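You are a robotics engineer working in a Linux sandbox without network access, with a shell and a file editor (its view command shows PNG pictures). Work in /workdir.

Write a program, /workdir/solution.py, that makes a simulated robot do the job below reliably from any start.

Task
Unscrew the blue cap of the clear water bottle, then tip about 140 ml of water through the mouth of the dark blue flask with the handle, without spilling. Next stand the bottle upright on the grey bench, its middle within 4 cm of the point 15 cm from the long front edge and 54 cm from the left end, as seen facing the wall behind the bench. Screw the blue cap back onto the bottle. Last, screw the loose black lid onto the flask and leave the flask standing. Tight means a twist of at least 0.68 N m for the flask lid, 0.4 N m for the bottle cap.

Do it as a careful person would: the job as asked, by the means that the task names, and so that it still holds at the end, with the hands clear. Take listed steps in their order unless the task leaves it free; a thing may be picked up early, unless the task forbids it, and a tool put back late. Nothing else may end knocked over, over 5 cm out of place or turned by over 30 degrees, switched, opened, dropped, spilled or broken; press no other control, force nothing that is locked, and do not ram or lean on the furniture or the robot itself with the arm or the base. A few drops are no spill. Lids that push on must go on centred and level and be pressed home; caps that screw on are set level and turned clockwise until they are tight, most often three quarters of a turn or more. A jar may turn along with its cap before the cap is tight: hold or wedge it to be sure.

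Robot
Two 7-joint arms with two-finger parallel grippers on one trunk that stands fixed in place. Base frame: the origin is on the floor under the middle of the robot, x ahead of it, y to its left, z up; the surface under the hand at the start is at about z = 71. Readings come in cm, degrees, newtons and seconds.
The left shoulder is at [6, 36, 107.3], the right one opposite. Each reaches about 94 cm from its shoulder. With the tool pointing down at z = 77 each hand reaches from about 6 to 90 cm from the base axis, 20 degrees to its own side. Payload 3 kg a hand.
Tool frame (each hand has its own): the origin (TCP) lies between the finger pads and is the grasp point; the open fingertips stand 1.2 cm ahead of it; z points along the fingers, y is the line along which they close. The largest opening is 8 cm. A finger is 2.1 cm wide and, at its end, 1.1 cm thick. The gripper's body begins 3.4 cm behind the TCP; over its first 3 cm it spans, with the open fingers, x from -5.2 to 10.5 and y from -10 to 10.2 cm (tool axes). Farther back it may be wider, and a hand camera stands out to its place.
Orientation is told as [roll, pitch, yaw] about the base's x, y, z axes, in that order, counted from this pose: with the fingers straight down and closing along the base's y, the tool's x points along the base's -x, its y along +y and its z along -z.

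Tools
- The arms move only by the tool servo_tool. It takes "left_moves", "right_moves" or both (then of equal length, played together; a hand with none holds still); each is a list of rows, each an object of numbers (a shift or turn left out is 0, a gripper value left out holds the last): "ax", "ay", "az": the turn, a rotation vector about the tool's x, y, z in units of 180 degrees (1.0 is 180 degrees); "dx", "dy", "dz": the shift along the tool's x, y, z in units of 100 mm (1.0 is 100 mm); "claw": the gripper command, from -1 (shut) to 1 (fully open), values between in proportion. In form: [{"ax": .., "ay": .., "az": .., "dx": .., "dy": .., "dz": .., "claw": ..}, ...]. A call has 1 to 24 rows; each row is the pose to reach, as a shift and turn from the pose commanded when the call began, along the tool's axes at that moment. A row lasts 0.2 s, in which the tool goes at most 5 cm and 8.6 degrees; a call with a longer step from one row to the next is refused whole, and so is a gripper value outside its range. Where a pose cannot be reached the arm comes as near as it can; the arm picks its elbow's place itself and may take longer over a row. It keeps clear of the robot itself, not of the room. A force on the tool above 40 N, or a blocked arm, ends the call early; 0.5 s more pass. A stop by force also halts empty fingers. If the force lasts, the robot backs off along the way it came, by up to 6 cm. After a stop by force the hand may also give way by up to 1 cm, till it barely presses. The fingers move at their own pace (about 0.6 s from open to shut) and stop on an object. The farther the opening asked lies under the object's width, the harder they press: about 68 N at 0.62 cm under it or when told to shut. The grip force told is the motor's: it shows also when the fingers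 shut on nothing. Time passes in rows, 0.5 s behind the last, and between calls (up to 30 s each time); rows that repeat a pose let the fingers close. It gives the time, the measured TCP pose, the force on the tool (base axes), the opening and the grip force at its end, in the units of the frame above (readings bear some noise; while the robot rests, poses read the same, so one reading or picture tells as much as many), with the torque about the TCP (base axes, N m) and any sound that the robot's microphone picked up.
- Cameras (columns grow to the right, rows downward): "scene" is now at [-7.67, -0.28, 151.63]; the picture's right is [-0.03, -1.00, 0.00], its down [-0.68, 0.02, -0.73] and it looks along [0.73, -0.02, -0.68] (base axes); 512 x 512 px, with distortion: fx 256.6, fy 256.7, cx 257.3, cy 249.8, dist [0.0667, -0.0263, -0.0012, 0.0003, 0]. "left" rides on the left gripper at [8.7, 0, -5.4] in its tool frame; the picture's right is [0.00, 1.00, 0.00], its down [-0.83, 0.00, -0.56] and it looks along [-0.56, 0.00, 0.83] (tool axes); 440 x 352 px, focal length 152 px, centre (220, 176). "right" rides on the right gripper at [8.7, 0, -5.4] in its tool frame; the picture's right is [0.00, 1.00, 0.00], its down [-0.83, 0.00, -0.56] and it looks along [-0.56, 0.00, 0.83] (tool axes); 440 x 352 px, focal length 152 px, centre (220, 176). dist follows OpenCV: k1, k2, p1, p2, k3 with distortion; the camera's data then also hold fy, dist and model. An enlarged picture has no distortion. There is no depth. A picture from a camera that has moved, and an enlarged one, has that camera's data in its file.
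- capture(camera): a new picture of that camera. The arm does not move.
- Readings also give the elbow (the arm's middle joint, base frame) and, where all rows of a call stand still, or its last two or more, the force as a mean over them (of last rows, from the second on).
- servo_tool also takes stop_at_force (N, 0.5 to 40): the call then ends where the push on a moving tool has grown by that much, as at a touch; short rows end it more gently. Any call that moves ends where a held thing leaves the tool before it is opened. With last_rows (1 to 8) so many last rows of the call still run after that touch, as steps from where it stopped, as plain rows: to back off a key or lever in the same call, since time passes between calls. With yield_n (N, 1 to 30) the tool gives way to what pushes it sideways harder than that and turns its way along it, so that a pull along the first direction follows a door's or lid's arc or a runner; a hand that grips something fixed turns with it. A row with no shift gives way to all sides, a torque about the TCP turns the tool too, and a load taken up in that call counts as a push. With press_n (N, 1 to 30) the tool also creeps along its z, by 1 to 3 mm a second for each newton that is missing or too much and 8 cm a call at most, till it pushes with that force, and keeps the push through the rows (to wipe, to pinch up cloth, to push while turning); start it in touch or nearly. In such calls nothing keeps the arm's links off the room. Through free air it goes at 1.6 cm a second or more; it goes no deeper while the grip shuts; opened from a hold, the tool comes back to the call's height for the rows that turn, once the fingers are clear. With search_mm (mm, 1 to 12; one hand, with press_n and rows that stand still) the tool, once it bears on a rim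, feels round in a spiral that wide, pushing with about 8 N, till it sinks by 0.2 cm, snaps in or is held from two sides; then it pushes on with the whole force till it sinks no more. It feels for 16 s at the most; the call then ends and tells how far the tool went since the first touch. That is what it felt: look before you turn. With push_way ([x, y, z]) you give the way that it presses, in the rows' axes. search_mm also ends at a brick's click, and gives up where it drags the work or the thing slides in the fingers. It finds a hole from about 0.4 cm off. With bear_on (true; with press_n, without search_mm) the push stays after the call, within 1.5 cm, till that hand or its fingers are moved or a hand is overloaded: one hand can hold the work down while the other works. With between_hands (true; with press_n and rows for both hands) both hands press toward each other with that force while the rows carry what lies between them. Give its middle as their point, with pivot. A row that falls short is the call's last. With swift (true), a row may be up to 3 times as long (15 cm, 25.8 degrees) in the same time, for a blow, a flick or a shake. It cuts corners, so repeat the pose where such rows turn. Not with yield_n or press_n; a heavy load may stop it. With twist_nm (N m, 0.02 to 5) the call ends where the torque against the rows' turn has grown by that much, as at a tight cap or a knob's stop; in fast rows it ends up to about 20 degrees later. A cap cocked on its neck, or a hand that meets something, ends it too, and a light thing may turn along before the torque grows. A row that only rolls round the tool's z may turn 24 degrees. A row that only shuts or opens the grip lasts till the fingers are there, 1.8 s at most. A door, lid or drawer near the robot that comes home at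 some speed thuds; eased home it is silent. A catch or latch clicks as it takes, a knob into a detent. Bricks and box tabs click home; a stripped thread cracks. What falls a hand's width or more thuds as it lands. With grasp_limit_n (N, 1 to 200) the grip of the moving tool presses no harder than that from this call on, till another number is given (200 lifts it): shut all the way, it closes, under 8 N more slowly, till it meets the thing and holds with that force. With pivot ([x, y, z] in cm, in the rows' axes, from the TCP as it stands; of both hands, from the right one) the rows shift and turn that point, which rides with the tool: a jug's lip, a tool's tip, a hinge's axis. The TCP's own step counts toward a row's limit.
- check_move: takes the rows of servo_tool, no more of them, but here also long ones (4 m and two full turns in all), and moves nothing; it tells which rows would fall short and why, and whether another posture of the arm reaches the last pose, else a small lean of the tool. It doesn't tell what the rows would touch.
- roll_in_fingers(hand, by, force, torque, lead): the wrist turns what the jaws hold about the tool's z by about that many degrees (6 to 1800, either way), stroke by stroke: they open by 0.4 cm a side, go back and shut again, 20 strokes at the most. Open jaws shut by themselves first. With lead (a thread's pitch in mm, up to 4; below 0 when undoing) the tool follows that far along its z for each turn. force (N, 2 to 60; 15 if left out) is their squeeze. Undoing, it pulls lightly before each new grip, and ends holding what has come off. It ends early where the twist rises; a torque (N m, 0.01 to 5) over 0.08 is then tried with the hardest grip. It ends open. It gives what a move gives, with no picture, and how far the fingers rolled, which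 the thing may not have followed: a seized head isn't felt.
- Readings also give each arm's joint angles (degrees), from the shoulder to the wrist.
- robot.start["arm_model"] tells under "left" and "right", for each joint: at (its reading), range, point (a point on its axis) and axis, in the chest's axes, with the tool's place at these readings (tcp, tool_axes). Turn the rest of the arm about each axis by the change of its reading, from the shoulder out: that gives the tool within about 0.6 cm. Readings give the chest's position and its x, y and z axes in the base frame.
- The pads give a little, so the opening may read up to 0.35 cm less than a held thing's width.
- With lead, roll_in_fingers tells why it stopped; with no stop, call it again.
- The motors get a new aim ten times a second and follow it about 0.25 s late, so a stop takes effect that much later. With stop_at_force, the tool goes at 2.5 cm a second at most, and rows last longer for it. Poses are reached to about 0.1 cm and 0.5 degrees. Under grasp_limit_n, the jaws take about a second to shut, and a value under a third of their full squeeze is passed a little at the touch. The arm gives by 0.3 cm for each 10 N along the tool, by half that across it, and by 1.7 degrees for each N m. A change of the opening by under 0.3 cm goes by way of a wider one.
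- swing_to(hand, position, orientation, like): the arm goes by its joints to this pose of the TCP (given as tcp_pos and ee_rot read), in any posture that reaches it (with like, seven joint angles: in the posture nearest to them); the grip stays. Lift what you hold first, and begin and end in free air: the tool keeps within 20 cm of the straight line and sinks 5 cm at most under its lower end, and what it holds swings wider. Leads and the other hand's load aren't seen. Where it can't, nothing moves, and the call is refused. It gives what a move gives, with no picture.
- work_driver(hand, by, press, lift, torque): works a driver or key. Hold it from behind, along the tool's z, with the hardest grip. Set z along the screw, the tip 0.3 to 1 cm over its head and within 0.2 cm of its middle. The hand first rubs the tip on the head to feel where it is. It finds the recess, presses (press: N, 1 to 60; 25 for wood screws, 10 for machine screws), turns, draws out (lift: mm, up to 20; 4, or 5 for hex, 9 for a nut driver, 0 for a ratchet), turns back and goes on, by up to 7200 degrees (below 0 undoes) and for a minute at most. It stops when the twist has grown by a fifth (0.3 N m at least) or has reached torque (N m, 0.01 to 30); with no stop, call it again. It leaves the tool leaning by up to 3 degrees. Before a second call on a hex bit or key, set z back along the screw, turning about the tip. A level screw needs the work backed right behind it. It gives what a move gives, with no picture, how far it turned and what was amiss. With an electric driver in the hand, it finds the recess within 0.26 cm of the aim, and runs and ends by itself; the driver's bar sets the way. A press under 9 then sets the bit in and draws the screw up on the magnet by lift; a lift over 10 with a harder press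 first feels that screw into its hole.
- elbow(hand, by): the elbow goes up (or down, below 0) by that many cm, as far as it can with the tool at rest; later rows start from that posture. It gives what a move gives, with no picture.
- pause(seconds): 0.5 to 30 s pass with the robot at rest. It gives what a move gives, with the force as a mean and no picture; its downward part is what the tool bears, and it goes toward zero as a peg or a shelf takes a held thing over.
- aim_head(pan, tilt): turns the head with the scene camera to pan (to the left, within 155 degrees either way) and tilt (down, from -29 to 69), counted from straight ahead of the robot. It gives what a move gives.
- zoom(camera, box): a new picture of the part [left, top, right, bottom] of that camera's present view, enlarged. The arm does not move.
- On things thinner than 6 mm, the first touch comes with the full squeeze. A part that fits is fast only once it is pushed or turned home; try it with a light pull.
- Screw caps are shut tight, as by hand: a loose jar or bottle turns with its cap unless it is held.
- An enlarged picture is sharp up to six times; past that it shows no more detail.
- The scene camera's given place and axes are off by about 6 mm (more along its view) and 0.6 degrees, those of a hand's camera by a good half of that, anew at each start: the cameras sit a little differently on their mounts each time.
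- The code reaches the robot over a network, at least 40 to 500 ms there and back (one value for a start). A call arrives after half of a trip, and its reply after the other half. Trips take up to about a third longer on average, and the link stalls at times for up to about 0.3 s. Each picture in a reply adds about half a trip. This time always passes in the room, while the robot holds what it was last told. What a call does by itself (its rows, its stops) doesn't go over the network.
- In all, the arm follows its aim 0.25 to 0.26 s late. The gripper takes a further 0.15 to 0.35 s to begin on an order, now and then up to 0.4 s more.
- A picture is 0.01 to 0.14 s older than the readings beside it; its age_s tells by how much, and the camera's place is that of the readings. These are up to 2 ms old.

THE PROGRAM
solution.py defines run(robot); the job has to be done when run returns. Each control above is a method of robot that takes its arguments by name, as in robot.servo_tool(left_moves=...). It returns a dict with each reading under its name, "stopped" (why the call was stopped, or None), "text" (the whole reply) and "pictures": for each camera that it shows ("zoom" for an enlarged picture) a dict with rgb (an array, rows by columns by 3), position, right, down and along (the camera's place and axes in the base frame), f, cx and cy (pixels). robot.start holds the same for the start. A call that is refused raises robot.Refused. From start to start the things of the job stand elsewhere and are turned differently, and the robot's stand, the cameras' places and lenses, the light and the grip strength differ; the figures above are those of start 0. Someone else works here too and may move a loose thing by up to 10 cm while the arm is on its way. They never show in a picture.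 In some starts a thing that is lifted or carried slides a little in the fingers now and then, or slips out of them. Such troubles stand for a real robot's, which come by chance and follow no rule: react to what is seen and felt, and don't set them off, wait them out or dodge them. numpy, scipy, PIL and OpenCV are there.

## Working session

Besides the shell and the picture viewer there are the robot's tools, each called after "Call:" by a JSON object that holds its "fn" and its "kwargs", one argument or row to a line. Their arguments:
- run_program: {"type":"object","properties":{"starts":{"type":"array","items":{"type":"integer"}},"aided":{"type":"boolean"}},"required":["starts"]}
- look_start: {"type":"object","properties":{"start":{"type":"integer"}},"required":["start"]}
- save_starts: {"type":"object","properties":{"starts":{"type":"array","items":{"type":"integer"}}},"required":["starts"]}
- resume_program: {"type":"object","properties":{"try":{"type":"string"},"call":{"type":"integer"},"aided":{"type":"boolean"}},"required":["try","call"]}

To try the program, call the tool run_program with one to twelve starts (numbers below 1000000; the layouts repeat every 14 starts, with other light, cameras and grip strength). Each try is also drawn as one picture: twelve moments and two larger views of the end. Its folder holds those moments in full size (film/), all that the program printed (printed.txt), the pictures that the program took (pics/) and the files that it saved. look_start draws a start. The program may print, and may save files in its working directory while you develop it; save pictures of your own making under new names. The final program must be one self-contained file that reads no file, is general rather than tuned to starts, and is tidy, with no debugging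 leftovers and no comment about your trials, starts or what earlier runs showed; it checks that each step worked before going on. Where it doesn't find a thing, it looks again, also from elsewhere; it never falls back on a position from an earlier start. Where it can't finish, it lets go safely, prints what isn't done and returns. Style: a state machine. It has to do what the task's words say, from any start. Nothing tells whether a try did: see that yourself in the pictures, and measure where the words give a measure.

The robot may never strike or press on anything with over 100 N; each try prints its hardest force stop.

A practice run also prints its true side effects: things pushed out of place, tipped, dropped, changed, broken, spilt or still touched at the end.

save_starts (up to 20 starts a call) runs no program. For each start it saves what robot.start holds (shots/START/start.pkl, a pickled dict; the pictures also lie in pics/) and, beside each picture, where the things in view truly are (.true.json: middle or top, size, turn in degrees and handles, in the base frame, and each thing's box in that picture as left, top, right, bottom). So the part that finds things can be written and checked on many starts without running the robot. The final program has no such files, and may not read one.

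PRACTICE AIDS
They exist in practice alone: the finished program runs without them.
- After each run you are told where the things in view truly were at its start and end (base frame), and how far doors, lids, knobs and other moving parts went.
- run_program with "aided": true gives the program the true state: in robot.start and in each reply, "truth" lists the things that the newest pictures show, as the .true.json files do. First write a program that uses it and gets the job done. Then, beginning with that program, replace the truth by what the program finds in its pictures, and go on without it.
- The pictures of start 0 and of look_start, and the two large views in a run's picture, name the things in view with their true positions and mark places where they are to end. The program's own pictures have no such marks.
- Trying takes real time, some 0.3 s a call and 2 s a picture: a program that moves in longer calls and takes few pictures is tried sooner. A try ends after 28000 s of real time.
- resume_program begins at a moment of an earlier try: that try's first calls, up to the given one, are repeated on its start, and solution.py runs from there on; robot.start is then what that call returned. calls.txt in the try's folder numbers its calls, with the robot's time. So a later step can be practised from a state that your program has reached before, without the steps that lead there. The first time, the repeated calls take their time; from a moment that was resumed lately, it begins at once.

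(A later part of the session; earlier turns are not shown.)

```bash
cd /workdir; sed -n 431,831p dev/p3_job.py
```

```text
    def bottle_step(self):
        """What is to be done next with the bottle that the left hand holds."""
        if self.poured is None:
            return self.lift_bottle if self.top is RING else self.unscrew_cap
        if STAND not in self.done:
            return self.stand_bottle
        if self.top is RING:
            return self.take_cap
        return self.inspect if CLOSE in self.done else self.hold_flask

    def with_bottle(self):
        """Notes how the left hand has gripped the standing bottle; returns what is to be done with it."""
        self.note_ring(at_height(self.measure(self.top), STANDING[RING]))
        self.done.discard(STAND)
        if self.poured is not None and apart(self.bottle(), self.goal) < 3:
            self.done.add(STAND)
        return self.bottle_step()

    def take_bottle(self):
        self.free_left()
        self.watch(self.top, BOTTLE_YAW + 180, 12, 8)
        self.reach_in(self.top, from_side(BOTTLE_YAW), BOTTLE_GRIP_HEIGHT, self.squeeze)
        return self.with_bottle()

    def unscrew_cap(self):
        self.free_right()
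        if not can_turn(self.bottle()):
            return self.stand_bottle
        self.take_off(BOTTLE_CAP)
        self.top = RING
        self.places[RING] = self.bottle()
        self.done.add(OPEN)
        return self.park_cap

    def park_cap(self):
        if self.carries(BOTTLE_CAP) and self.put_down(BOTTLE_CAP):
            return self.bottle_step()
        return self.find_cap

    def find_cap(self):
        place = self.find_fallen(BOTTLE_CAP)
        if place is None:
            return self.make_way
        if place[2] < BENCH + 10:
            return self.take_cap
        self.top = CAPPED
        return self.unscrew_cap

    def make_way(self):
        """Holds the bottle aside, to leave room round the cap."""
        if not self.left.holds(*BODY_WIDTH):
            return self.take_bottle
        self.done.discard(STAND)
        self.carry_bottle(self.on_bench(GOAL_FROM_FRONT, GOAL_FROM_LEFT - 22))
        return self.take_cap

    def raise_bottle(self):
        self.left.rise(self.left.pose()[0][2] + STANDING[RING] + BOTTLE_LIFT - self.ring()[2])

    def carry_bottle(self, spot):
        """Brings the upright bottle to just over a spot on the bench."""
        R = from_side(BOTTLE_YAW)
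        self.right.rise(RIGHT_OVERHEAD + BOTTLE_LIFT)
        self.raise_bottle()
        self.left.move(at_height(spot, STANDING[RING] + BOTTLE_LIFT) - R @ self.ring_in_left, R, step=2.0)

    def lift_bottle(self):
        """Brings the open bottle, just over the bench, to the flask and weighs it."""
        if not self.left.holds(*BODY_WIDTH):
            return self.take_bottle
        self.watch(RIM, POUR_YAW + 90, 16, -4)
        self.raise_bottle()
        self.left.move(*self.pour_pose(0.0), step=2.0)
        weight = self.weigh(30)
        if not self.check_ring() or self.bottle_slid() > 1.6 or weight < POUR_ML * NEWTONS_PER_ML / 4:
            print('The bottle does not hang as it was gripped.')
            return self.stand_bottle
        if self.last_tilt is None:
            self.full_weight = weight
        return self.pour

    def pour_pose(self, tilt):
        """The left hand's pose that tilts the bottle so, with its lip on the way to the flask's mouth."""
        R = from_side(POUR_YAW, tilt)
        lip = (self.places[RIM] - np.interp(tilt, LIP_TILT, LIP_BACK) * heading(POUR_YAW - 90)
               + np.interp(tilt, LIP_TILT, LIP_HEIGHT) * UP)
        return lip - R @ (self.ring_in_left + [RING_TO_MOUTH, NECK_RADIUS, 0.0]), R

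    def tilt_now(self):
        axis = self.left.pose()[1][:, 0]
        return float(np.degrees(np.arccos(np.clip(axis[2], -1, 1))))

    def tilt_to(self, tilt, pace=5.0, hold=0):
        """Tilts the bottle by pace degrees a row, and stands still for hold rows."""
        start = self.tilt_now()
        p0, shares = self.left.pose()[0], eased(abs(tilt - start) / pace)
        off_path = p0 - self.pour_pose(start)[0]
        poses = [self.pour_pose(start + (tilt - start) * s) for s in shares]
        poses = [(p + (1 - s) * off_path, R) for (p, R), s in zip(poses, shares)]
        self.left.play(poses + poses[-1:] * hold)

    def right_bottle(self):
        """Turns the tipped bottle upright, with a look on the way whether it has slid."""
        if self.tilt_now() > 60:
            self.tilt_to(55.0)
            self.check_ring()
        if self.tilt_now() > 5:
            self.tilt_to(0.0)

    def weigh(self, seconds):
        self.rig.call('pause', seconds=seconds)
        return self.left.weight()

    def gone(self, seconds):
        """How many ml have left the bottle."""
        return (self.full_weight - self.weigh(seconds)) / NEWTONS_PER_ML

    def pour(self):
        """Tips the bottle over the flask, a little at a time, till it has lost the weight asked for."""
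        if self.tilt_now() > 5 or not self.left.holds(*BODY_WIDTH):
            self.right_bottle()
            return self.lift_bottle
        for tilt in (55.0, 70.0):
            mouth = self.places[RIM]
            self.tilt_to(tilt)
            if not self.check_ring() or self.bottle_slid() > 2.5:
                raise Setback('the bottle has slid in the fingers')
            if not self.see(RIM, 2.5, share=0.55) or apart(self.places[RIM], mouth) > 1:
                raise Setback('the flask has been moved')
        poured = 0.0 if self.last_tilt is None else self.gone(20)
        for _ in range(3):
            if poured < POUR_ML - 12:
                self.let_run(poured)
                poured = self.gone(20)
        self.poured = poured
        print(f'Poured about {poured:.0f} ml.')
        if abs(poured - POUR_ML) < 25:
            self.done.add(POUR)
        return self.stand_bottle

    def let_run(self, poured):
        """Tilts on in ever smaller steps while the water runs, and back when enough has gone."""
        onset = 87.0 - (self.full_weight - 2.6) / NEWTONS_PER_ML / ML_PER_DEGREE
        tilt = float(np.clip(onset, 72.0, 88.0)) if self.last_tilt is None else self.last_tilt
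        self.tilt_to(tilt - 4, pace=3.0)
        while poured < POUR_ML - 8 and tilt < LIP_TILT[-1]:
            self.check_ring(2.0)
            tilt += float(np.clip(0.4 * (POUR_ML - poured) / ML_PER_DEGREE, 0.2, 2.0))
            self.last_tilt = tilt
            self.tilt_to(tilt, pace=1.5, hold=12)
            poured = self.gone(3 if poured < POUR_ML / 3 else 12)
        self.tilt_to(min(onset, tilt) - 9, pace=3.0)

    def stand_bottle(self):
        """Sets the bottle down at its place, lets it settle and takes hold of it again."""
        self.right_bottle()
        if not self.left.holds(*BODY_WIDTH):
            return self.take_bottle
        spot, R = self.bottle_spot(), from_side(BOTTLE_YAW)
        self.carry_bottle(spot)
        if not (self.left.shift(-1.5 * UP, step=1.0, stop_at_force=4)
                or self.left.shift(-4.5 * UP, step=0.3, stop_at_force=4)):
            raise Setback('the bottle did not meet the bench')
        self.open_left()
        place = self.watch(self.top, BOTTLE_YAW + 180, 12, 4)
        if apart(place, spot) > 2:
            return self.take_bottle
        self.left.move(at_height(place - 0.3 * R[:, 2], BENCH + BOTTLE_GRIP_HEIGHT), R, stop_at_force=8)
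        self.left.shut(self.squeeze)
        return self.with_bottle()

    # ------------------------------------------------------------ turning the cap and the lid

    def yaw_in(self, low, high):
        return wrap(yaw_of(self.right.pose()[1]), (low + high) / 2)

    def downward(self):
        """The way down, in the right tool's axes."""
        return [float(v) for v in -self.right.pose()[1][2]]

    def grip_anew(self, closure, place, yaw, aside):
        """Lets go of the cap or lid and grips it at yaw, or farther aside if the lid's bar is in the way."""
        centre = place + closure.grip * UP
        for yaw in (yaw, yaw + aside, yaw + 2 * aside):
            if self.right.read('finger_gap') < closure.opening - 0.3:
                self.right.open(closure.opening)
            now = wrap(yaw_of(self.right.pose()[1]), bearing(place - SHOULDER) + 45)
            if abs(yaw - now) > 3:
                self.right.move(centre, from_above(now, self.lean), step=1.0)
                self.right.turn(place, yaw - now, pace=20)
            self.right.move(centre, from_above(yaw, self.lean), step=1.0)
            self.right.shut(FULL_GRIP)
            if self.right.holds(*closure.wall):
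                return
        raise Setback(f'the right hand missed the {NAMES[closure.alone]}')

    def take_off(self, closure):
        """Turns the cap or lid counter-clockwise till it lifts off."""
        self.lean = least_lean(self.places[closure.placed])
        low, high = stroke(self.places[closure.placed], self.lean)
        aside = min((high - low) / 3, 50.0)
        self.right.open(min(closure.opening + 0.9, 8.0))
        self.reach_down(closure.placed, from_above(low, self.lean), closure.grip, (7.0, 2.7), FULL_GRIP)
        place, turned = self.places[closure.placed], 0.0
        if not self.right.holds(*closure.wall):
            self.grip_anew(closure, place, low + aside, aside / 2)
        for needed in (330.0, 480.0, 720.0):
            while turned < needed:
                if self.yaw_in(low, high) > high - 10:
                    self.grip_anew(closure, place + PITCH * min(turned / 360, 1) * UP, max(high - 180, low), aside)
                by = min(high - self.yaw_in(low, high), needed - turned)
                self.right.turn(place, by, rise=PITCH * by / 360, pace=12)
                turned += by
            self.note_held(place + PITCH * UP)
            p, R = self.right.commanded()
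            if not (self.right.shift(2.2 * UP, step=0.4, stop_at_force=6) and self.right.holds(*closure.width)):
                self.carried = closure
                return
            self.right.move(p, R)
            self.hold_harder(closure)
        raise Setback(f'the {NAMES[closure.alone]} did not come off')

    def hold_harder(self, closure):
        """Squeezes the bottle a little more, in case it turns along with its cap."""
        if closure is BOTTLE_CAP:
            self.squeeze = min(self.squeeze + 8, 50.0)
            self.left.shut(self.squeeze)

    def set_on(self, closure):
        """Sets the carried cap or lid on its seat and lets it settle; tells whether it went down far enough."""
        seat = self.places[closure.seat]
        rest, R = seat + closure.set_on * UP, at_ease(seat, self.lean)
        above = rest + HOVER * UP - R @ self.in_right[0]
        self.right.travel(above, R, above[2])
        for gap in (HOVER / 2, -0.8):
            self.check_held(closure)
            R = Rotation.from_rotvec(np.cross(R @ self.in_right[1], UP)).as_matrix() @ R
            self.right.move(at_height(rest, self.held()[0][2]) - R @ self.in_right[0], R, step=1.0)
            self.right.move(rest + gap * UP - R @ self.in_right[0], R, step=0.2, stop_at_force=4)
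        if closure is BOTTLE_CAP and self.carries(closure) and self.held()[0][2] > rest[2] + 0.35:
            self.right.play([self.right.commanded()] * 3, press_n=6, search_mm=4, push_way=self.downward())
        if not self.carries(closure) or self.held()[0][2] > rest[2] + (0.45 if closure is BOTTLE_CAP else 0.8):
            return False
        self.right.open(closure.opening)
        self.carried, self.places[closure.placed] = None, rest
        return True

    def screw_down(self, closure):
        """Turns the cap or lid clockwise till it is tight; tells whether it then sits as it should."""
        seat = self.places[closure.seat]
        self.lean = least_lean(seat + 2 * UP)
        low, high = stroke(seat + 2 * UP, self.lean)
        aside = -min((high - low) / 3, 50.0)
        turned, twist, nudges = 0.0, 0.0, 0
        while twist < closure.twist and turned < 620 and nudges < 24:
            if not self.right.holds(*closure.width) or self.yaw_in(low, high) < low + 3:
                sunk = min(PITCH * turned / 360, closure.set_on - closure.tight)
                self.grip_anew(closure, seat + (closure.set_on - sunk) * UP, min(low + 180, high), aside)
            start = self.yaw_in(low, high)
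            if twist < 0.13:
                snug = self.right.turn(seat, low - start, pace=10, press_n=6, push_way=self.downward(), twist_nm=0.2)
                twist = 0.25 if snug else 0.0
            else:
                self.right.turn(seat, -float(np.clip(9 * (closure.twist - twist), 1.5, 3.5)))
                twist, nudges = self.right.read('ft_torque')[2], nudges + 1
                if nudges in (10, 17):
                    self.hold_harder(closure)
            turned += start - self.yaw_in(low, high)
        self.right.open(closure.opening)
        p, R = self.right.pose()
        self.right.move(drawn_in(p + 7 * UP, R))
        tight_place = self.places[closure.placed] = seat + closure.tight * UP
        return bool(twist > 0.85 * closure.twist and turned > 150 and self.see(closure.placed, 2.5)
                    and np.linalg.norm(self.places[closure.placed] - tight_place) < 0.6)

    # ------------------------------------------------------------ states: closing the bottle and the flask

    def take_cap(self):
        if not self.pick_up(BOTTLE_CAP):
            return self.make_way
        return self.set_cap if STAND in self.done and self.lean in self.seat_leans(BOTTLE_CAP) else self.park_cap

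    def set_cap(self):
        if not (self.carries(BOTTLE_CAP) and self.set_on(BOTTLE_CAP)):
            return self.park_cap
        self.top = CAPPED
        return self.screw_cap

    def screw_cap(self):
        if not self.screw_down(BOTTLE_CAP):
            print('The cap does not sit tight.')
            return self.unscrew_cap
        self.done.add(RECAP)
        return self.hold_flask

    def hold_flask(self):
        """Takes the flask with the camera below, which leaves the room above it to the right hand."""
        self.free_right()
        self.free_left()
        self.find_handle(FLASK_YAW + 180)
        mouth = self.places[RIM]

        def room(yaw):
            R = from_side(yaw, 180)
            path = [at_height(mouth - back * R[:, 2], BENCH + FLASK_GRIP_HEIGHT) for back in (0, 4, 8, 11)]
            return min(clearance(p, R, [self.bottle_post(), (self.places[LID] + 3.7 * UP, 3.6)]) for p in path)

        yaws = [y for y in np.arange(-85.0, -54.0, 5.0) if abs(wrap(y - self.handle)) < 55 and room(y) > 1]
        if not yaws or not can_turn(mouth + 2 * UP):
            return self.move_flask
        yaw = max(yaws, key=lambda y: min(room(y), 2.5) - 0.02 * abs(y - FLASK_YAW))
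        self.watch(RIM, yaw + 180, 13, 8)
        if self.left.pose()[1][2, 0] > 0.5:
            self.left.move(R=from_side(yaw, 90))
        self.reach_in(RIM, from_side(yaw, 180), FLASK_GRIP_HEIGHT, GENTLE_GRIP)     # so it can yield to the lid
        return self.take_lid

    def take_lid(self):
        if not self.pick_up(FLASK_LID):
            return self.move_flask
        return self.set_lid if self.lean in self.seat_leans(FLASK_LID) else self.park_lid

    def set_lid(self):
        return self.screw_lid if self.carries(FLASK_LID) and self.set_on(FLASK_LID) else self.park_lid

    def screw_lid(self):
        self.left.shut(FULL_GRIP)
        if not self.screw_down(FLASK_LID):
            print('The lid does not sit tight.')
            return self.unscrew_lid
        self.done.add(CLOSE)
        return self.inspect

    def unscrew_lid(self):
        self.free_right()
        self.left.shut(FULL_GRIP)
        self.take_off(FLASK_LID)
        return self.park_lid

    def park_lid(self):
        return self.hold_flask if self.carries(FLASK_LID) and self.put_down(FLASK_LID) else self.find_lid

    def find_lid(self):
        place = self.find_fallen(FLASK_LID)
        if place is None:
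            self.free_left()
            self.locate(LID)
        return self.hold_flask if self.places[LID][2] < BENCH + 10 else self.unscrew_lid

    def inspect(self):
        """Takes the hands clear, and looks whether the flask and the bottle still stand as they should."""
        self.free_right()
        self.free_left()
        self.hover(self.places[LID] + 16 * UP, from_above(bearing(self.places[LID] - SHOULDER)))
        if not (self.see(LID, 2.5) or self.see(LID, 13) or self.see(LID, 13, 'scene')):
            self.done.discard(CLOSE)
            raise Stuck('the closed flask is not seen standing')
        if apart(self.watch(CAPPED, bearing(self.bottle() - SHOULDER), 12, 6), self.goal) > 3:
            self.done.discard(STAND)
            return self.take_bottle
        self.go_to_lookout(LOOKOUTS[0])
        return None

    # ------------------------------------------------------------ running

    def let_go(self):
        """Sets down what the hands carry and takes them clear."""
        troubles = (Setback, Stuck, self.rig.robot.Refused)
        with suppress(*troubles):
            if self.ring_in_left is not None and self.left.holds(*BODY_WIDTH):
                self.right_bottle()
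                self.left.shift(-6 * UP, step=0.3, stop_at_force=4)
        with suppress(*troubles):
            if self.carried and self.carries(self.carried):
                self.put_down(self.carried)
        with suppress(*troubles):
            self.free_right()
        with suppress(*troubles):
            if self.goal is not None:
                self.free_left()

    def run(self):
        state, visits = self.survey, Counter()
        try:
            while state:
                visits[state] += 1
                if visits[state] > 6:
                    raise Stuck(f'the step "{state.__name__}" keeps failing')
                try:
                    state = state()
                except (Setback, self.rig.robot.Refused) as setback:
                    print(f'Trying "{state.__name__}" anew: {setback}.')
        except Stuck as reason:
            print(f'Giving up: {reason}.')
            self.let_go()
        left = [step for step in STEPS if step not in self.done]
        print('Not done: ' + '; '.join(left) + '.' if left else 'All steps are done.')


def run(robot):
    Job(robot).run()
```

```bash
cd /workdir; cat dev/dbg.py dev/inj.py dev/plan1.py; cat dev/mock1.py; cat dev/mall.sh
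```

```text
# ======== development only
import time as _time, traceback as _tb, sys as _sys, pickle as _pk
np.set_printoptions(precision=2, suppress=True, linewidth=200, legacy='1.25')
_S = dict(n=0, T={}, t0=_time.time(), zoom=0, trace=[], t=0, job=None, short=[], hard=0)
_log = open('log.txt', 'w')
_print = print
def _L(*a):
    _print(*a, file=_log, flush=True)
def print(*a, **k):
    _L(*a); _S['short'].append('#%d ' % _S['n'] + ' '.join(map(str, a))[:105])
def _v(x): return '[' + ','.join('%.2f' % v for v in x) + ']'
_call = Rig.call
def _who():
    w = [f.name for f in _tb.extract_stack()[:-2] if f.name in Job.__dict__ and f.name != 'run']
    return '>'.join(w[:1] + w[1:][-1:])
def _dbg_call(self, control, **a):
    try:
        r = _call(self, control, **a)
    except Exception as e:
        print('REFUSED', control, str(e)[:300]); raise
    _S['n'] += 1; _S['zoom'] += control == 'zoom'
    _S['T'].update({t['name']: t for t in r.get('truth', [])})
    if control in ('servo_tool', 'pause'):
        _S['t'] = r['time_s']
        s = 'right' if 'right_moves' in a else 'left'; h = self.hands[s]; R = h.pose()[1]
        o = ' '.join('%s=%s' % (k[:4], v) for k, v in a.items() if not k.endswith('moves') and k != 'push_way')
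        ang = 'y%.0f l%.1f' % (wrap(yaw_of(R), 90), np.degrees(np.arccos(min(-R[2, 2], 1)))) if s == 'right' else 'az%.0f t%.1f' % (bearing(R[:, 2]), np.degrees(np.arccos(np.clip(R[2, 0], -1, 1))))
        known = ('time_s', 'left_', 'right_', 'chest', 'head pan', 'left joints allow', 'right joints allow', 'stops so far')
        ex = [l[:190] for l in r['text'].split('\n') if not l.startswith(known) and not l.startswith('stopped in')]
        st = r['stopped']
        st = '' if not st else 'STOP' + st[15:17] if ('changed by as much' in st or 'torque grew' in st) else 'STOP ' + st[11:160]
        _L('%d t%.0f %s %s%d %s' % (_S['n'], r['time_s'], _who(), s[0].upper(), len(a.get(s + '_moves', [])), o), _v(r[s + '_tcp_pos']), ang, 'F' + str(r.get(s + '_mean force', r[s + '_ft_force'])).replace(' ', ''), 'T%.2f' % r[s + '_ft_torque'][2], 'g%.2f/%.0f' % (r[s + '_finger_gap'], r[s + '_grip_force']), st, *ex)
        _S['trace'].append(dict(n=_S['n'], who=_who(), q={k: r[k + '_joint angles'] for k in ('left', 'right')}))
        for l in ex:
            if l and 'search_mm' not in a and 'hardest press' not in l: _S['short'].append('#%d %s' % (_S['n'], l[-90:]))
    return r
Rig.call = _dbg_call
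_bf = best_fit
def best_fit(view, shape, guesses, **o):
    f = _bf(view, shape, guesses, **o)
    name, dz = {RIM: ('flask', 8.5), LID: ('flask lid', -1.8), CAP: ('bottle cap', .7), CAPPED: ('bottle cap', .7), RING: ('water bottle', 10)}[shape]
    t = _S['T'].get(name); e = ''; X = None
    if t:
        X = np.array(t['centre']) + dz * o.get('axis', UP) - (2.1 * heading(t['yaw']) if shape is RIM else 0)
        e = 'yaw %s tilt %s' % (t['yaw'], t['tilt']) + (' ERR %s' % _v(f.place - X) if f else ' true ' + _v(X))
    j = _S['job']
    if f and shape is RING and 'axis' in o:
        p, R = j.left.pose(); e += ' inleft ' + _v(R.T @ (f.place - p))
    if f and 'hinge' in o:
        p, R = j.right.pose(); e += ' inright ' + _v(R.T @ (f.place - p))
    _L('   %d z%d see %s' % (_S['n'], _S['zoom'], NAMES[shape]), '%s s%.2f a%.1f' % (_v(f.place), f.share, np.degrees(np.arccos(min(f.axis[2], 1)))) if f else 'NONE', e)
    _S['trace'].append(dict(n=_S['n'], zoom=_S['zoom'], who=_who(), name=NAMES[shape], guesses=guesses, options=o, fit=f and tuple(f), true=X, mount=j.rig.mounts['right'], left=j.left.pose(), right=j.right.pose()))
    return f
def _loud(name):
    f = globals()[name]
    def g(*a, **k):
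        r = f(*a, **k); _L('  ', name, r); return r
    globals()[name] = g
for _n in ('mount_error', 'handle_bearing', 'bench_corner'): _loud(_n)
_sd = Job.screw_down
def _screw(self, c):
    ok = _sd(self, c); seat = self.places[c.seat]
    T = [l.split(' T')[1][:5] for l in open('log.txt') if 'screw_down R1 ' in l and ' T' in l]
    print('screwed', NAMES[c.alone], ok, 'T', T[-2:-1], 'off', _v(self.places[c.placed] - seat - c.tight * UP)); return ok
Job.screw_down = _screw
def _body(job): job.run()
def run(robot):
    try:
        _S['job'] = Job(robot); _body(_S['job'])
    except Exception:
        _L(_tb.format_exc()); _S['short'].append(_tb.format_exc()[-500:])
    _pk.dump(_S['trace'], open('trace.pkl', 'wb'))
    _print('\n'.join(_S['short'][-26:])); _print('sim', int(_S['t']), 'real', int(_time.time() - _S['t0']))

# ======== staged drops (development only)
_LAY = [(65.5,16.9),(55.3,15.5),(51.4,18.8),(61.1,18.4),(49.1,24.4),(66.4,20.5),(60.1,20.2),(68.3,20.7),(54.2,25.0),(46.9,24.2),(63.7,18.1),(48.6,18.7),(54.4,20.8),(53.0,21.6)]
_call2 = Rig.call
def _state():
    w = [f.name for f in _tb.extract_stack() if f.name in Job.__dict__ and f.name != 'run']
    return w[0] if w else ''
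def _inj_call(self, control, **a):
    j = _S['job']
    if control == 'servo_tool' and j and _S.get('plan'):
        st = _state(); side = 'right' if 'right_moves' in a else 'left'; h = self.hands[side]; rows = a[side + '_moves']
        for ev in _S['plan']:
            if ev[0] != st or ev[1] != side or not h.holds(2, 7.5) or 'claw' in rows[0]: continue
            p0, R0 = h.pose(); P = [p0 + R0 @ [r[k] * 10 for k in ('dx', 'dy', 'dz')] for r in rows]
            ks = [k for k, p in enumerate(P) if ev[2](j, p, a)]
            if not ks: continue
            _S['plan'].remove(ev); k = ks[0]; g = min(h.read('finger_gap') + 0.9, 8.0)
            rr = [dict(r) for r in rows[:k + 1]]; rr += [dict(rr[-1]) for _ in range(2)]
            for r in rr[k:]: r['claw'] = g / 4 - 1
            _call2(self, 'servo_tool', **{side + '_moves': rr[:24]}); _call2(self, 'pause', seconds=1.0)
            r = _call2(self, 'servo_tool', **{side + '_moves': [dict(claw=-1.0)]})
            _call2(self, 'capture', camera='right')
            t = _S['T'].get({'cap': 'bottle cap', 'lid': 'flask lid'}.get(st[-3:], 'water bottle' if side == 'left' else 'flask'), {})
            print('STAGED', st, 'at', _v(P[k]), 'gap', r[side + '_finger_gap'], '->', t.get('centre'), t.get('tilt'))
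            r = dict(r); r['stopped'] = 'the held thing left the tool'; return r
    return _call2(self, control, **a)
Rig.call = _inj_call
def _out(d): return ('park_cap', 'right', lambda j, p, a: apart(p, j.bottle()) > d)
def _back(d): return ('set_cap', 'right', lambda j, p, a: apart(p, j.bottle()) < d)
def _lid(d): return ('set_lid', 'right', lambda j, p, a: apart(p, j.places[RIM]) < d)
_lift = ('unscrew_cap', 'right', lambda j, p, a: a.get('stop_at_force') == 6 and p[2] > 96)
_desc = ('park_cap', 'right', lambda j, p, a: p[2] < 88)
_lidup = ('set_lid', 'right', lambda j, p, a: p[2] > 85)
_b1 = ('lift_bottle', 'left', lambda j, p, a: apart(p, j.places[RING]) > 5)
_b2 = ('stand_bottle', 'left', lambda j, p, a: apart(p, j.goal) < 8)
_fl = ('move_flask', 'right', lambda j, p, a: apart(p, j.places[RIM]) > 2)
def _body(job):
    sv = job.survey
    def survey():
        r = sv(); lay = int(np.argmin([apart(job.bottle(), q) for q in _LAY])); _S['plan'] = list(_PLANS.get(lay, [])); return r
    job.survey = survey
    job.run()
_PLANS = {0: [_lift, _back(12), _lid(0.5)], 1: [_out(2.0), _lidup], 2: [_out(5), _lid(9)], 3: [_out(14), _b2, _lid(5)],
          4: [_fl, _desc, _back(0.5), _lid(2.5)], 5: [_out(8), _b1, _lid(1.3)], 6: [_b1, _back(2.5), _lid(0.5)], 7: [_fl, _back(10), _lid(7)],
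          8: [_out(20), _back(5), _lid(3.5)], 9: [_lift, _b2, _back(1.2), _lid(2)], 10: [_out(3.5), _back(0.5), _lid(12)], 11: [_fl, _out(10), _back(7), _lid(1)]}
import sys,os,numpy as np,kin,types
from scipy.spatial.transform import Rotation as Rot
G={}; exec(''.join(open(f).read() for f in ('p0_head.py','p1_vision.py','p2_hand.py','p3_job.py')),G)
UP=G['UP']; heading=G['heading']; np.set_printoptions(precision=1,suppress=True,legacy='1.25')
class Mock:
    class Refused(Exception): pass
    def __init__(s,i,moves=()):
        s.start=kin.load(i); T=kin.truth(i); s.front=f=np.array(T['bench front']['top']); t=T['flask']
        b=np.array(T['water bottle']['centre']); F=np.array(t['centre'])-2.1*heading(t['yaw']); F[2]=88
        s.o=dict(bottle=[b+10*UP,np.eye(3)],cap=[b+11.85*UP,np.eye(3)],flask=[F,G['rot'](UP,t['yaw'])],lid=[f+[-1,-21.9,0],np.eye(3)])
        s.t=0; s.arm={h:kin.Arm(s.start,h) for h in('left','right')}; s.q={h:s.arm[h].at.copy() for h in s.arm}
        s.gap={h:8. for h in s.arm}; s.held={h:None for h in s.arm}; s.turn=dict(cap=270.,lid=-1.); s.ml=250; s.notes=set(); s.moves=list(moves); s.gaps={}
    def note(s,k,*a):
        if k not in s.notes: s.notes.add(k); print('   MOCK',k,*a)
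    def reply(s,**k):
        r=dict(stopped=None,text='time_s',time_s=round(s.t,1),pictures={})
        for h in s.arm:
            p,R,_,_=s.arm[h].fk(s.q[h]); r[h+'_tcp_pos']=list(map(float,np.round(p,2))); r[h+'_ee_rot']=Rot.from_matrix(R@kin.DOWN).as_euler('xyz',degrees=True).round(1)
            w=0.15+s.ml*.00981 if s.held[h]=='bottle' else 0
            r[h+'_ft_force']=r[h+'_mean force']=[0,0,-w]; r[h+'_finger_gap']=s.gap[h]; r[h+'_grip_force']=30 if s.held[h] else 0; r[h+'_joint angles']=s.q[h]
            r[h+'_ft_torque']=[0,0,max(0,s.turn.get(s.held[h],0)-250)*0.03]
        r.update(k); return r
    def balls(s,h):
        p,R,pts,ax=s.arm[h].fk(s.q[h]); B=G['HAND_BALLS'][:-2]
        fl=p-10.7*R[:,2]; j7=p-21*R[:,2]
        segs=[(pts[1],pts[2],6.5),(pts[2],pts[3],6.5),(pts[3],pts[5],6),(pts[5],j7,5.5),(j7,fl,4.7)]
        C=np.concatenate([np.linspace(a,b,8) for a,b,r in segs]+[p+B[:,:3]@R.T]); r=np.r_[np.repeat([x[2] for x in segs],8),B[:,3]]
        return C,r
    def gap2(s):
        (a,ra),(b,rb)=s.balls('left'),s.balls('right'); d=np.linalg.norm(a[:,None]-b,axis=2)-ra[:,None]-rb
        d[40:,40:]+=5.5
        i,j=np.unravel_index(d.argmin(),d.shape); return d.min(),min(i//8,5),min(j//8,5)
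    def aim_head(s,**k): return s.reply()
    def pause(s,seconds): s.t+=seconds; return s.reply()
    def capture(s,camera): s.t+=.25; return s.reply(pictures={camera:s.start['pictures'][camera]})
    def servo_tool(s,left_moves=None,right_moves=None,**k):
        h='left' if left_moves else 'right'; rows=left_moves or right_moves; assert 1<=len(rows)<=24
        p0,R0,_,_=s.arm[h].fk(s.q[h]); pp,Rp=p0,R0; stop=None; n=s.held[h]
        for r in rows:
            p=p0+R0@[r.get(a,0)*10 for a in('dx','dy','dz')]; R=R0@Rot.from_rotvec([r.get(a,0)*np.pi for a in('ax','ay','az')]).as_matrix()
            w=np.degrees(Rot.from_matrix(Rp.T@R).as_rotvec())
            if np.linalg.norm(p-pp)>5 or np.linalg.norm(w)>(24 if np.hypot(*w[:2])<0.5 else 8.6): raise s.Refused('long row %s %s'%(p-pp,w))
            s.q[h],e,a=s.arm[h].ik(p,R,s.q[h],it=14,centre=0.1); s.t+=.2
            if e>0.3 or a>1: s.note(('short',h,s.state),p,round(e,1),round(a,1),s.q[h].round())
            D=R@Rp.T; zz=pp[2]
            g=s.gap2()
            if g[0]<s.gaps.get(s.state,(99,))[0]: s.gaps[s.state]=g
            for m in ([n] if n else [])+(['cap'] if n=='bottle' and s.turn['cap']>=0 else []):
                s.o[m]=[p+D@(s.o[m][0]-pp),D@s.o[m][1]]
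            pp,Rp=p,R
            for m,rad,top in (('bottle',3.25,1.85),('flask',3.25,0)):
                if m not in s.held.values() or s.held[h]!=m:
                    C,rr=s.balls(h); C,rr=np.delete(C,[40,41],0),np.delete(rr,[40,41]); tp=s.o[m][0]+top*UP; rd=rad if h=='left' or m=='flask' else 1.7
                    c=np.min(np.hypot(np.maximum(np.linalg.norm((C-tp)[:,:2],axis=1)-rd,0),np.maximum(C[:,2]-tp[2],0))-rr)
                    if c<-0.2 and s.o[m][1][2,2]>.99: s.note(('hit',h,m,s.state),p,round(c,1))
            if n in s.turn:
                seat=s.o['bottle' if n=='cap' else 'flask'][0]; d=s.o[n][0]-seat
                if np.hypot(*d[:2])<.3 and d[2]<(2.25 if n=='cap' else .5) or s.turn[n]>=0:
                    s.turn[n]=max(s.turn[n],0)-np.degrees(Rot.from_matrix(D).as_rotvec()[2])-(0.05 if D[0,1]<1e-3 and p[2]>zz else 0)
                    if 'stop_at_force' in k and (s.turn[n]>1 or d[2]<(2.15 if n=='cap' else .4)): stop='force'; break
                    if 'twist_nm' in k and s.turn[n]>255: stop='twist'; break
            if n in('bottle','flask') and 'stop_at_force' in k and s.o[n][0][2]<(92.5 if n=='bottle' else 88): stop='force'; break
            if n=='bottle' and s.turn['cap']<0:
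                s.ml=min(s.ml,250-22*(np.degrees(np.arccos(min(1,s.o[n][1][2,2])))-87.5))
            for mv in list(s.moves):
                if mv[0]==s.state and len(mv)==4:
                    if n==mv[1] and p[2]>mv[3]:
                        s.moves.remove(mv); s.held[h]=None; s.gap[h]=0; s.turn[n]=-1
                        s.o[n]=[G['at_height'](s.o['bottle' if n=='cap' else 'flask'][0]+[*mv[2],0],72.35 if n=='cap' else 71),np.eye(3)]; return s.reply(stopped='left the tool')
                elif mv[0]==s.state and np.linalg.norm(s.o[mv[1]][0]-p)<20:
                    s.moves.remove(mv)
                    for m in [mv[1]]+(['cap'] if mv[1]=='bottle' else []): s.o[m][0]=s.o[m][0]+[*mv[2],0]
        if 'claw' in rows[-1]:
            s.gap[h]=(rows[-1]['claw']+1)*4; s.held[h]=None; s.t+=.8
            if n in s.turn and s.o[n][0][2]<76 and s.gap[h]>1:
                s.o[n]=[G['at_height'](s.o[n][0],72.35 if n=='cap' else 71),np.eye(3)]; print('   laid',n,s.o[n][0]-s.front,'yaw %.0f lean %.0f'%(G['yaw_of'](R),np.degrees(np.arccos(-R[2,2]))))
            if s.gap[h]<1:
                c=[m for m in(('cap','lid','flask') if h=='right' else ('bottle','flask')) if np.linalg.norm((s.o[m][0]-p)*[1,1,.3 if h=='right' else 0])<1]
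                s.held[h]=c[0] if c else None; s.gap[h]=dict(cap=3.1,lid=6.8,flask=6.5,bottle=6.2).get(s.held[h],0)
        s.t+=0.8
        return s.reply(stopped=stop)
def go(i,moves=()):
    M=Mock(i,moves)
    def look(rig,cam,point,radius):
        M.t+=.7; return types.SimpleNamespace(position=np.array([-8,0,151.]) if cam=='scene' else rig.hands[cam].camera()[0],point=point,radius=radius)
    def bf(view,shape,guesses,**o):
        n={G['RIM']:'flask',G['LID']:'lid',G['CAP']:'cap',G['CAPPED']:'cap',G['RING']:'bottle'}[shape]; p,R=M.o[n]
        return G['Fit'](p,R[:,2],1) if np.linalg.norm(p-view.point)<view.radius else None
    G['Rig'].look=look; G['search']=lambda *a,**k:[]; G['best_fit']=bf; G['mount_error']=lambda v,p:(np.zeros(6),p[0],1)
    G['handle_bearing']=lambda v,m:G['bearing'](M.o['flask'][1][:,0]); G['bench_corner']=lambda v,p:(M.front+[-13,70,0],0.)
    job=G['Job'](M); seq=[]
    def named(f):
        def g(): M.state=f.__name__; seq.append('%s@%d'%(f.__name__,M.t)); return f()
        g.__name__=f.__name__; return g
    for n in 'survey calibrate move_flask take_bottle unscrew_cap lift_bottle unscrew_lid pour stand_bottle park_cap find_cap make_way take_cap park_lid find_lid set_cap screw_cap hold_flask take_lid set_lid screw_lid inspect'.split():
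        if hasattr(job,n): setattr(job,n,named(getattr(job,n)))
    print('== start',i,moves); job.run(); print('  ',' '.join(q.split('@')[0][:9] for q in seq) if len(seq)!=17 else '','end',int(M.t),' '.join('%s:%.0f(%d%d)'%(k,*g) for k,g in M.gaps.items() if g[0]<8 and (g[1:]!=(5,5) or g[0]<6)))
if __name__=='__main__':
    for a in sys.argv[1:]: go(int(a))
#!/bin/bash
cd /workdir/dev; for i in 0 1 2 3 4 5 6 7 8 9 10 11 12 13; do python3 mock1.py $i > /tmp/m$i.txt 2>&1 & done; wait; for i in 0 1 2 3 4 5 6 7 8 9 10 11 12 13; do grep -v "^Poured\|All steps" /tmp/m$i.txt | cut -c1-250 | tr '\n' ' '; echo; done
```

```bash
cd /workdir/runs; for s in 14 23; do echo "=== $s"; grep -n "STAGED" 016_start$s/log.txt; awk '/STAGED/{f=1} f' 016_start$s/log.txt | cut -c1-190 | head -48; done
```

```text
=== 14
77:STAGED unscrew_cap at [65.38,16.88,96.34] gap 0.0 -> [65.4, 16.9, 94.0] 0
STAGED unscrew_cap at [65.38,16.88,96.34] gap 0.0 -> [65.4, 16.9, 94.0] 0
The cap has left the hand.
79 t127 find_cap>free_right R1  [65.37,16.86,96.39] y22 l19.8 F[-0.14,0.1,0.11] T0.02 g7.99/0 
80 t128 find_cap>free_right R3  [65.46,16.87,99.46] y22 l19.7 F[0.2,0.2,-0.1] T0.05 g7.99/0 
81 t132 find_cap>hover R19  [63.57,15.13,102.39] y132 l0.2 F[0.4,-0.3,0.4] T-0.02 g7.99/0 
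   82 z27 see cap NONE yaw 129.0 tilt 0 true [65.40,16.90,94.70]
   83 z28 see bottle [65.35,16.85,94.56] s0.82 a0.0 yaw 129.0 tilt 0 ERR [-0.05,-0.05,-0.14]
84 t136 unscrew_cap>take_off R1  [63.56,15.14,102.42] y132 l0.2 F[0.21,-0.06,0.09] T-0.03 g5.50/0 
85 t139 unscrew_cap>hover R13  [64.48,15.93,101.85] y48 l10.4 F[0.1,0.2,0.2] T0.00 g5.50/0 
86 t142 unscrew_cap>hover R12  [65.31,16.78,101.40] y-28 l20.0 F[0.0,-0.8,0.1] T0.00 g5.50/0 
   87 z29 see bottle [65.10,17.01,94.95] s0.79 a0.0 yaw 129.0 tilt 0 ERR [-0.30,0.11,0.25]
88 t145 unscrew_cap>reach_down R4 stop=8 [65.01,16.92,97.46] y-28 l20.0 F[-0.5,0.9,0.5] T0.01 g5.50/0 
   89 z30 see bottle NONE yaw 129.0 tilt 0 true [65.40,16.90,94.70]
   90 z31 see bottle [65.04,17.05,94.81] s0.80 a0.0 yaw 129.0 tilt 0 ERR [-0.36,0.15,0.11]
   91 z32 see bottle NONE yaw 129.0 tilt 0 true [65.40,16.90,94.70]
   92 z33 see bottle NONE yaw 129.0 tilt 0 true [65.40,16.90,94.70]
93 t151 unscrew_cap>go_to_lookout R3  [64.90,16.89,99.33] y-28 l20.0 F[0.2,0.4,0.1] T-0.02 g5.50/0 
94 t155 unscrew_cap>go_to_lookout R14  [48.08,-31.96,113.95] y0 l0.2 F[0.2,0.1,-0.3] T-0.02 g5.50/0 
   95 z34 see bottle [64.49,17.42,94.76] s0.78 a0.0 yaw 129.0 tilt 0 ERR [-0.91,0.52,0.06]
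Trying "unscrew_cap" anew: the bottle was not where it had been.
96 t158 unscrew_cap>free_right R1  [48.11,-31.92,113.94] y0 l0.2 F[0.06,-0.15,0.03] T0.03 g8.00/0 
97 t159 unscrew_cap>take_off R1  [48.11,-31.92,113.94] y0 l0.2 F[-0.11,-0.33,-0.14] T-0.01 g5.49/0 
98 t162 unscrew_cap>hover R14  [65.05,17.47,101.40] y-28 l20.0 F[0.0,0.3,0.4] T-0.01 g5.49/0 
   99 z35 see bottle [65.36,16.81,94.74] s0.75 a0.0 yaw 129.0 tilt 0 ERR [-0.04,-0.09,0.04]
100 t166 unscrew_cap>reach_down R5 stop=8 [65.40,16.79,97.52] y-28 l20.0 F[-0.6,0.4,0.0] T0.02 g5.49/0 
   101 z36 see bottle NONE yaw 129.0 tilt 0 true [65.40,16.90,94.70]
   102 z37 see bottle [65.12,17.01,94.77] s0.80 a0.0 yaw 129.0 tilt 0 ERR [-0.28,0.11,0.07]
   103 z38 see bottle NONE yaw 129.0 tilt 0 true [65.40,16.90,94.70]
   104 z39 see bottle NONE yaw 129.0 tilt 0 true [65.40,16.90,94.70]
105 t172 unscrew_cap>go_to_lookout R3  [65.50,16.73,99.50] y-28 l20.0 F[-0.6,0.4,-0.6] T0.03 g5.49/0 
106 t175 unscrew_cap>go_to_lookout R14  [47.82,-31.86,114.15] y-0 l0.2 F[0.8,-0.3,-0.9] T0.01 g5.49/0 
   107 z40 see bottle [64.99,17.42,94.46] s0.74 a0.0 yaw 129.0 tilt 0 ERR [-0.41,0.62,-0.24]
Trying "unscrew_cap" anew: the bottle was not where it had been.
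108 t178 unscrew_cap>free_right R1  [47.82,-31.89,114.17] y-0 l0.2 F[-0.02,0.08,0.02] T0.01 g7.99/0 
109 t180 unscrew_cap>take_off R1  [47.82,-31.89,114.17] y-0 l0.2 F[0.14,-0.06,0.11] T-0.02 g5.49/0 
110 t183 unscrew_cap>hover R14  [65.10,17.34,101.07] y-28 l20.2 F[0.7,-0.1,-0.3] T0.01 g5.49/0 
   111 z41 see bottle [65.32,16.86,94.72] s0.78 a0.0 yaw 129.0 tilt 0 ERR [-0.08,-0.04,0.02]
112 t186 unscrew_cap>reach_down R4 stop=8 [65.32,16.92,97.37] y-28 l20.2 F[-0.2,0.1,1.1] T0.00 g5.49/0 
   113 z42 see bottle NONE yaw 129.0 tilt 0 true [65.40,16.90,94.70]
   114 z43 see bottle [65.11,17.01,94.75] s0.80 a0.0 yaw 129.0 tilt 0 ERR [-0.29,0.11,0.05]
   115 z44 see bottle NONE yaw 129.0 tilt 0 true [65.40,16.90,94.70]
   116 z45 see bottle NONE yaw 129.0 tilt 0 true [65.40,16.90,94.70]
117 t193 unscrew_cap>go_to_lookout R3  [65.40,16.96,99.51] y-28 l20.2 F[-0.4,-0.3,0.3] T0.02 g5.49/0 
118 t196 unscrew_cap>go_to_lookout R14  [48.12,-32.10,114.04] y-0 l0.3 F[0.4,0.3,-0.3] T0.00 g5.49/0 
   119 z46 see bottle [64.91,17.43,94.49] s0.73 a0.0 yaw 129.0 tilt 0 ERR [-0.49,0.53,-0.21]
Trying "unscrew_cap" anew: the bottle was not where it had been.
120 t199 unscrew_cap>free_right R1  [48.05,-32.07,114.05] y-0 l0.3 F[-0.03,0.25,0.11] T0.01 g8.01/0 
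121 t200 unscrew_cap>take_off R1  [48.05,-32.07,114.05] y-0 l0.3 F[0.04,0.06,0.01] T-0.03 g5.50/0 
=== 23
68:STAGED unscrew_cap at [47.01,24.24,96.21] gap 0.0 -> [46.9, 24.1, 94.0] 0
STAGED unscrew_cap at [47.01,24.24,96.21] gap 0.0 -> [46.9, 24.1, 94.0] 0
The cap has left the hand.
70 t113 find_cap>free_right R1  [47.04,24.22,96.20] y116 l0.2 F[-0.05,-0.07,-0.03] T0.01 g8.00/0 
71 t114 find_cap>free_right R3  [47.00,24.21,99.51] y116 l0.2 F[-0.7,0.1,-1.0] T0.02 g8.00/0 
72 t116 find_cap>hover R6  [47.06,24.17,102.51] y146 l0.1 F[0.2,0.8,-0.3] T-0.01 g8.00/0 
   73 z25 see cap NONE yaw -118.0 tilt 0 true [46.90,24.10,94.70]
   74 z26 see bottle [46.96,24.16,94.55] s0.82 a0.0 yaw -118.0 tilt 0 ERR [0.06,0.06,-0.15]
75 t120 unscrew_cap>take_off R1  [47.05,24.18,102.50] y146 l0.1 F[0.29,-0.01,-0.18] T-0.02 g5.52/0 
76 t124 unscrew_cap>hover R13  [46.94,24.25,101.96] y52 l0.1 F[0.6,0.0,-0.4] T-0.01 g5.52/0 
77 t126 unscrew_cap>hover R12  [46.94,24.19,101.38] y-34 l0.2 F[0.4,0.8,1.1] T-0.02 g5.52/0 
   78 z27 see bottle [47.01,24.12,94.59] s0.82 a0.0 yaw -118.0 tilt 0 ERR [0.11,0.02,-0.11]
79 t130 unscrew_cap>reach_down R5 stop=8 [47.04,24.17,97.13] y-35 l0.2 F[0.0,-0.9,-0.1] T-0.02 g5.52/0 
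   80 z28 see bottle [47.05,24.11,94.56] s0.81 a0.0 yaw -118.0 tilt 0 ERR [0.15,0.01,-0.14]
81 t133 unscrew_cap>reach_down R4 stop=8 [47.05,24.07,94.40] y-34 l0.2 F[0.1,-0.8,-0.7] T-0.02 g5.52/0 
82 t134 unscrew_cap>reach_down R1 gras=200.0 [47.05,24.07,94.42] y-34 l0.2 F[-0.04,0.12,0.1] T-0.02 g3.13/68 
83 t140 unscrew_cap>take_off R23  [47.00,24.07,94.67] y235 l0.1 F[-0.8,-2.0,0.0] T-0.58 g3.11/67 
84 t141 unscrew_cap>grip_anew R1  [46.99,24.10,94.68] y236 l0.1 F[0.04,-0.9,-0.39] T-0.02 g4.62/0 
85 t142 unscrew_cap>grip_anew R3  [47.01,24.20,94.66] y236 l0.1 F[0.4,-0.9,-0.3] T-0.01 g4.62/0 
86 t145 unscrew_cap>grip_anew R9  [47.12,24.08,94.58] y55 l0.3 F[0.1,0.2,-0.3] T-0.01 g4.62/0 
87 t146 unscrew_cap>grip_anew R3  [47.07,24.06,94.58] y56 l0.3 F[-0.1,0.5,0.0] T0.01 g4.62/0 
88 t148 unscrew_cap>grip_anew R1 gras=200.0 [46.99,24.12,94.64] y56 l0.3 F[-1.19,0.1,0.25] T0.00 g3.12/68 
89 t150 unscrew_cap>take_off R6  [47.04,24.15,94.64] y116 l0.5 F[-1.6,-1.9,0.0] T-0.68 g3.13/67 
90 t152 unscrew_cap>take_off R8 stop=6 [47.08,24.06,94.78] y116 l0.4 F[-1.0,-1.2,-0.5] T0.00 g3.13/67 STOP4 
91 t153 unscrew_cap>take_off R3  [47.03,24.16,94.75] y116 l0.6 F[-1.1,-1.9,-0.4] T-0.05 g3.13/66 
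92 t154 unscrew_cap>hold_harder L1 gras=38.0 [46.87,24.41,81.06] az-69 t0.4 F[0.23,1.16,-0.12] T0.01 g6.04/37 
93 t157 unscrew_cap>take_off R10  [47.03,24.18,94.76] y234 l0.6 F[-0.6,-1.9,0.9] T-0.74 g3.13/67 
94 t158 unscrew_cap>grip_anew R1  [47.00,24.21,94.80] y235 l0.6 F[-0.99,-0.59,0.03] T0.02 g4.65/0 
95 t159 unscrew_cap>grip_anew R3  [47.07,24.09,94.69] y235 l0.1 F[0.6,0.3,1.1] T0.02 g4.65/0 
96 t162 unscrew_cap>grip_anew R9  [47.07,24.08,94.76] y56 l0.6 F[0.3,-0.8,0.4] T-0.01 g4.65/0 
97 t163 unscrew_cap>grip_anew R3  [47.07,24.10,94.72] y56 l0.1 F[0.2,0.4,0.1] T0.02 g4.65/0 
98 t165 unscrew_cap>grip_anew R1 gras=200.0 [47.07,24.08,94.73] y56 l0.1 F[0.98,0.39,0.12] T-0.04 g3.12/68 
99 t166 unscrew_cap>take_off R3  [47.09,24.05,94.74] y83 l0.2 F[0.6,-0.2,-0.2] T-1.71 g3.11/68 
100 t168 unscrew_cap>take_off R8 stop=6 [47.06,24.01,94.83] y84 l0.4 F[1.1,-0.2,-1.2] T-0.02 g3.11/68 STOP4 
101 t169 unscrew_cap>take_off R3  [47.08,24.10,94.77] y83 l0.4 F[0.2,0.3,-0.3] T0.03 g3.11/68 
102 t170 unscrew_cap>hold_harder L1 gras=46.0 [46.89,24.49,81.11] az-66 t0.3 F[-0.61,1.0,-0.15] T-0.05 g5.92/39 
103 t173 unscrew_cap>take_off R13  [47.85,22.82,94.80] y213 l4.5 F[0.6,-5.2,0.5] T0.08 g3.13/68 STOP row 13 (left hand): the held thing left the tool; the commanded pose is now the measured 
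Trying "unscrew_cap" anew: stopped in row 13 (left hand): the held thing left the tool; the commanded pose is now the measured one.
104 t176 unscrew_cap>free_right R1  [47.93,22.77,94.63] y213 l5.7 F[0.22,-0.58,-0.22] T0.00 g7.99/1 
105 t177 unscrew_cap>free_right R4  [47.79,23.05,99.56] y213 l4.0 F[0.1,-0.4,0.3] T-0.01 g7.99/0 
106 t178 unscrew_cap>take_off R1  [47.78,23.04,99.54] y213 l4.1 F[0.01,0.27,0.26] T0.01 g5.50/0 
107 t182 unscrew_cap>hover R17  [47.31,23.56,100.47] y89 l2.0 F[-0.6,0.0,-0.1] T-0.02 g5.50/0 
108 t186 unscrew_cap>hover R17  [46.98,24.11,101.43] y-34 l0.2 F[-0.3,0.5,0.3] T0.02 g5.50/0 
   109 z29 see bottle NONE yaw 19.0 tilt 0 true [49.10,19.80,94.60]
   110 z30 see bottle [49.47,19.44,94.14] s0.78 a0.0 yaw 19.0 tilt 0 ERR [0.37,-0.36,-0.46]
   111 z31 see bottle NONE yaw 19.0 tilt 0 true [49.10,19.80,94.60]
   112 z32 see bottle [49.21,19.93,94.80] s0.76 a0.0 yaw 19.0 tilt 0 ERR [0.11,0.13,0.20]
Trying "unscrew_cap" anew: the bottle was not where it had been.
113 t192 unscrew_cap>free_right R1  [46.98,24.11,101.43] y-34 l0.2 F[0.07,0.07,0.05] T0.02 g7.98/0 
```

```bash
cd /workdir/runs; ls 016_start14 016_start14/pics | head -30; ls 016_start14/pics | wc -l; cat ../dev/kin.py
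```

```text
016_start14:
calls.txt
film
film.png
log.txt
pics
printed.txt
solution.py
trace.pkl

016_start14/pics:
000_left.json
000_left.png
000_right.json
000_right.png
000_scene.json
000_scene.png
005_scene.json
005_scene.png
006_zoom.json
006_zoom.png
007_zoom.json
007_zoom.png
008_zoom.json
008_zoom.png
012_zoom.json
012_zoom.png
017_zoom.json
017_zoom.png
018_zoom.json
126
import numpy as np, pickle, json
from scipy.spatial.transform import Rotation as Rot
from scipy.optimize import least_squares
def unit(v):
    v=np.asarray(v,float); return v/np.linalg.norm(v)
def rot(axis,deg):
    x,y,z=unit(axis); a=np.radians(deg); K=np.array([[0,-z,y],[z,0,-x],[-y,x,0]])
    return np.eye(3)+np.sin(a)*K+(1-np.cos(a))*K@K
DOWN=np.diag([-1.,1,-1])
class Arm:
    def __init__(s,start,side):
        m=start['arm_model'][side]
        A=np.array(start['chest axes']).T; c=np.array(start['chest position'])
        s.at=np.array(m['at']); s.rng=np.array(m['range'])
        s.pt=np.array(m['point'])@A.T+c; s.ax=np.array(m['axis'])@A.T
        s.tcp=A@np.array(m['tcp'])+c; s.R=Rot.from_matrix(A@np.array(m['tool_axes']).T).as_matrix()
    def fk(s,q):
        R=np.eye(3); t=np.zeros(3); pts=[]; axs=[]
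        for p,a,d in zip(s.pt,s.ax,np.asarray(q)-s.at):
            pts.append(R@p+t); axs.append(R@a)
            r=rot(a,d); t=t+R@(p-r@p); R=R@r
        return R@s.tcp+t,R@s.R,np.array(pts),np.array(axs)
    def ik(s,p,R,q0,it=60,centre=0.0):
        q=np.array(q0,float); mid=s.rng.mean(1); half=(s.rng[:,1]-s.rng[:,0])/2
        for k in range(it):
            P,Q,pts,axs=s.fk(q)
            e=np.r_[(p-P)/30,Rot.from_matrix(R@Q.T).as_rotvec()]
            J=np.vstack([np.cross(axs,P-pts).T/30,axs.T])
            Ji=J.T@np.linalg.inv(J@J.T+1e-4*np.eye(6))
            d=Ji@e
            if centre and k<it-8:
                g=-((q-mid)/half)**5
                d+=centre*(np.eye(7)-Ji@J)@g
            n=np.abs(d).max()
            if n>0.3: d*=0.3/n
            q=np.clip(q+np.degrees(d),s.rng[:,0]+1,s.rng[:,1]-1)
            if n<1e-5: break
        P,Q,pts,axs=s.fk(q)
        return q,np.linalg.norm(p-P),np.degrees(np.linalg.norm(Rot.from_matrix(R@Q.T).as_rotvec()))
    def margin(s,q): return np.minimum(q-s.rng[:,0],s.rng[:,1]-q)
def side(az,up=True):
    z=np.array([np.cos(np.radians(az)),np.sin(np.radians(az)),0]); x=np.array([0,0,1. if up else -1.])
    return np.column_stack([x,np.cross(z,x),z])
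def load(i): return pickle.load(open(f'/workdir/shots/{i}/start.pkl','rb'))
def truth(i):
    al={}
    for c in ('scene','left','right'):
        for x in json.load(open(f'/workdir/shots/{i}/pics/000_{c}.true.json'))['things']: al[x['name']]=x
    return al
```

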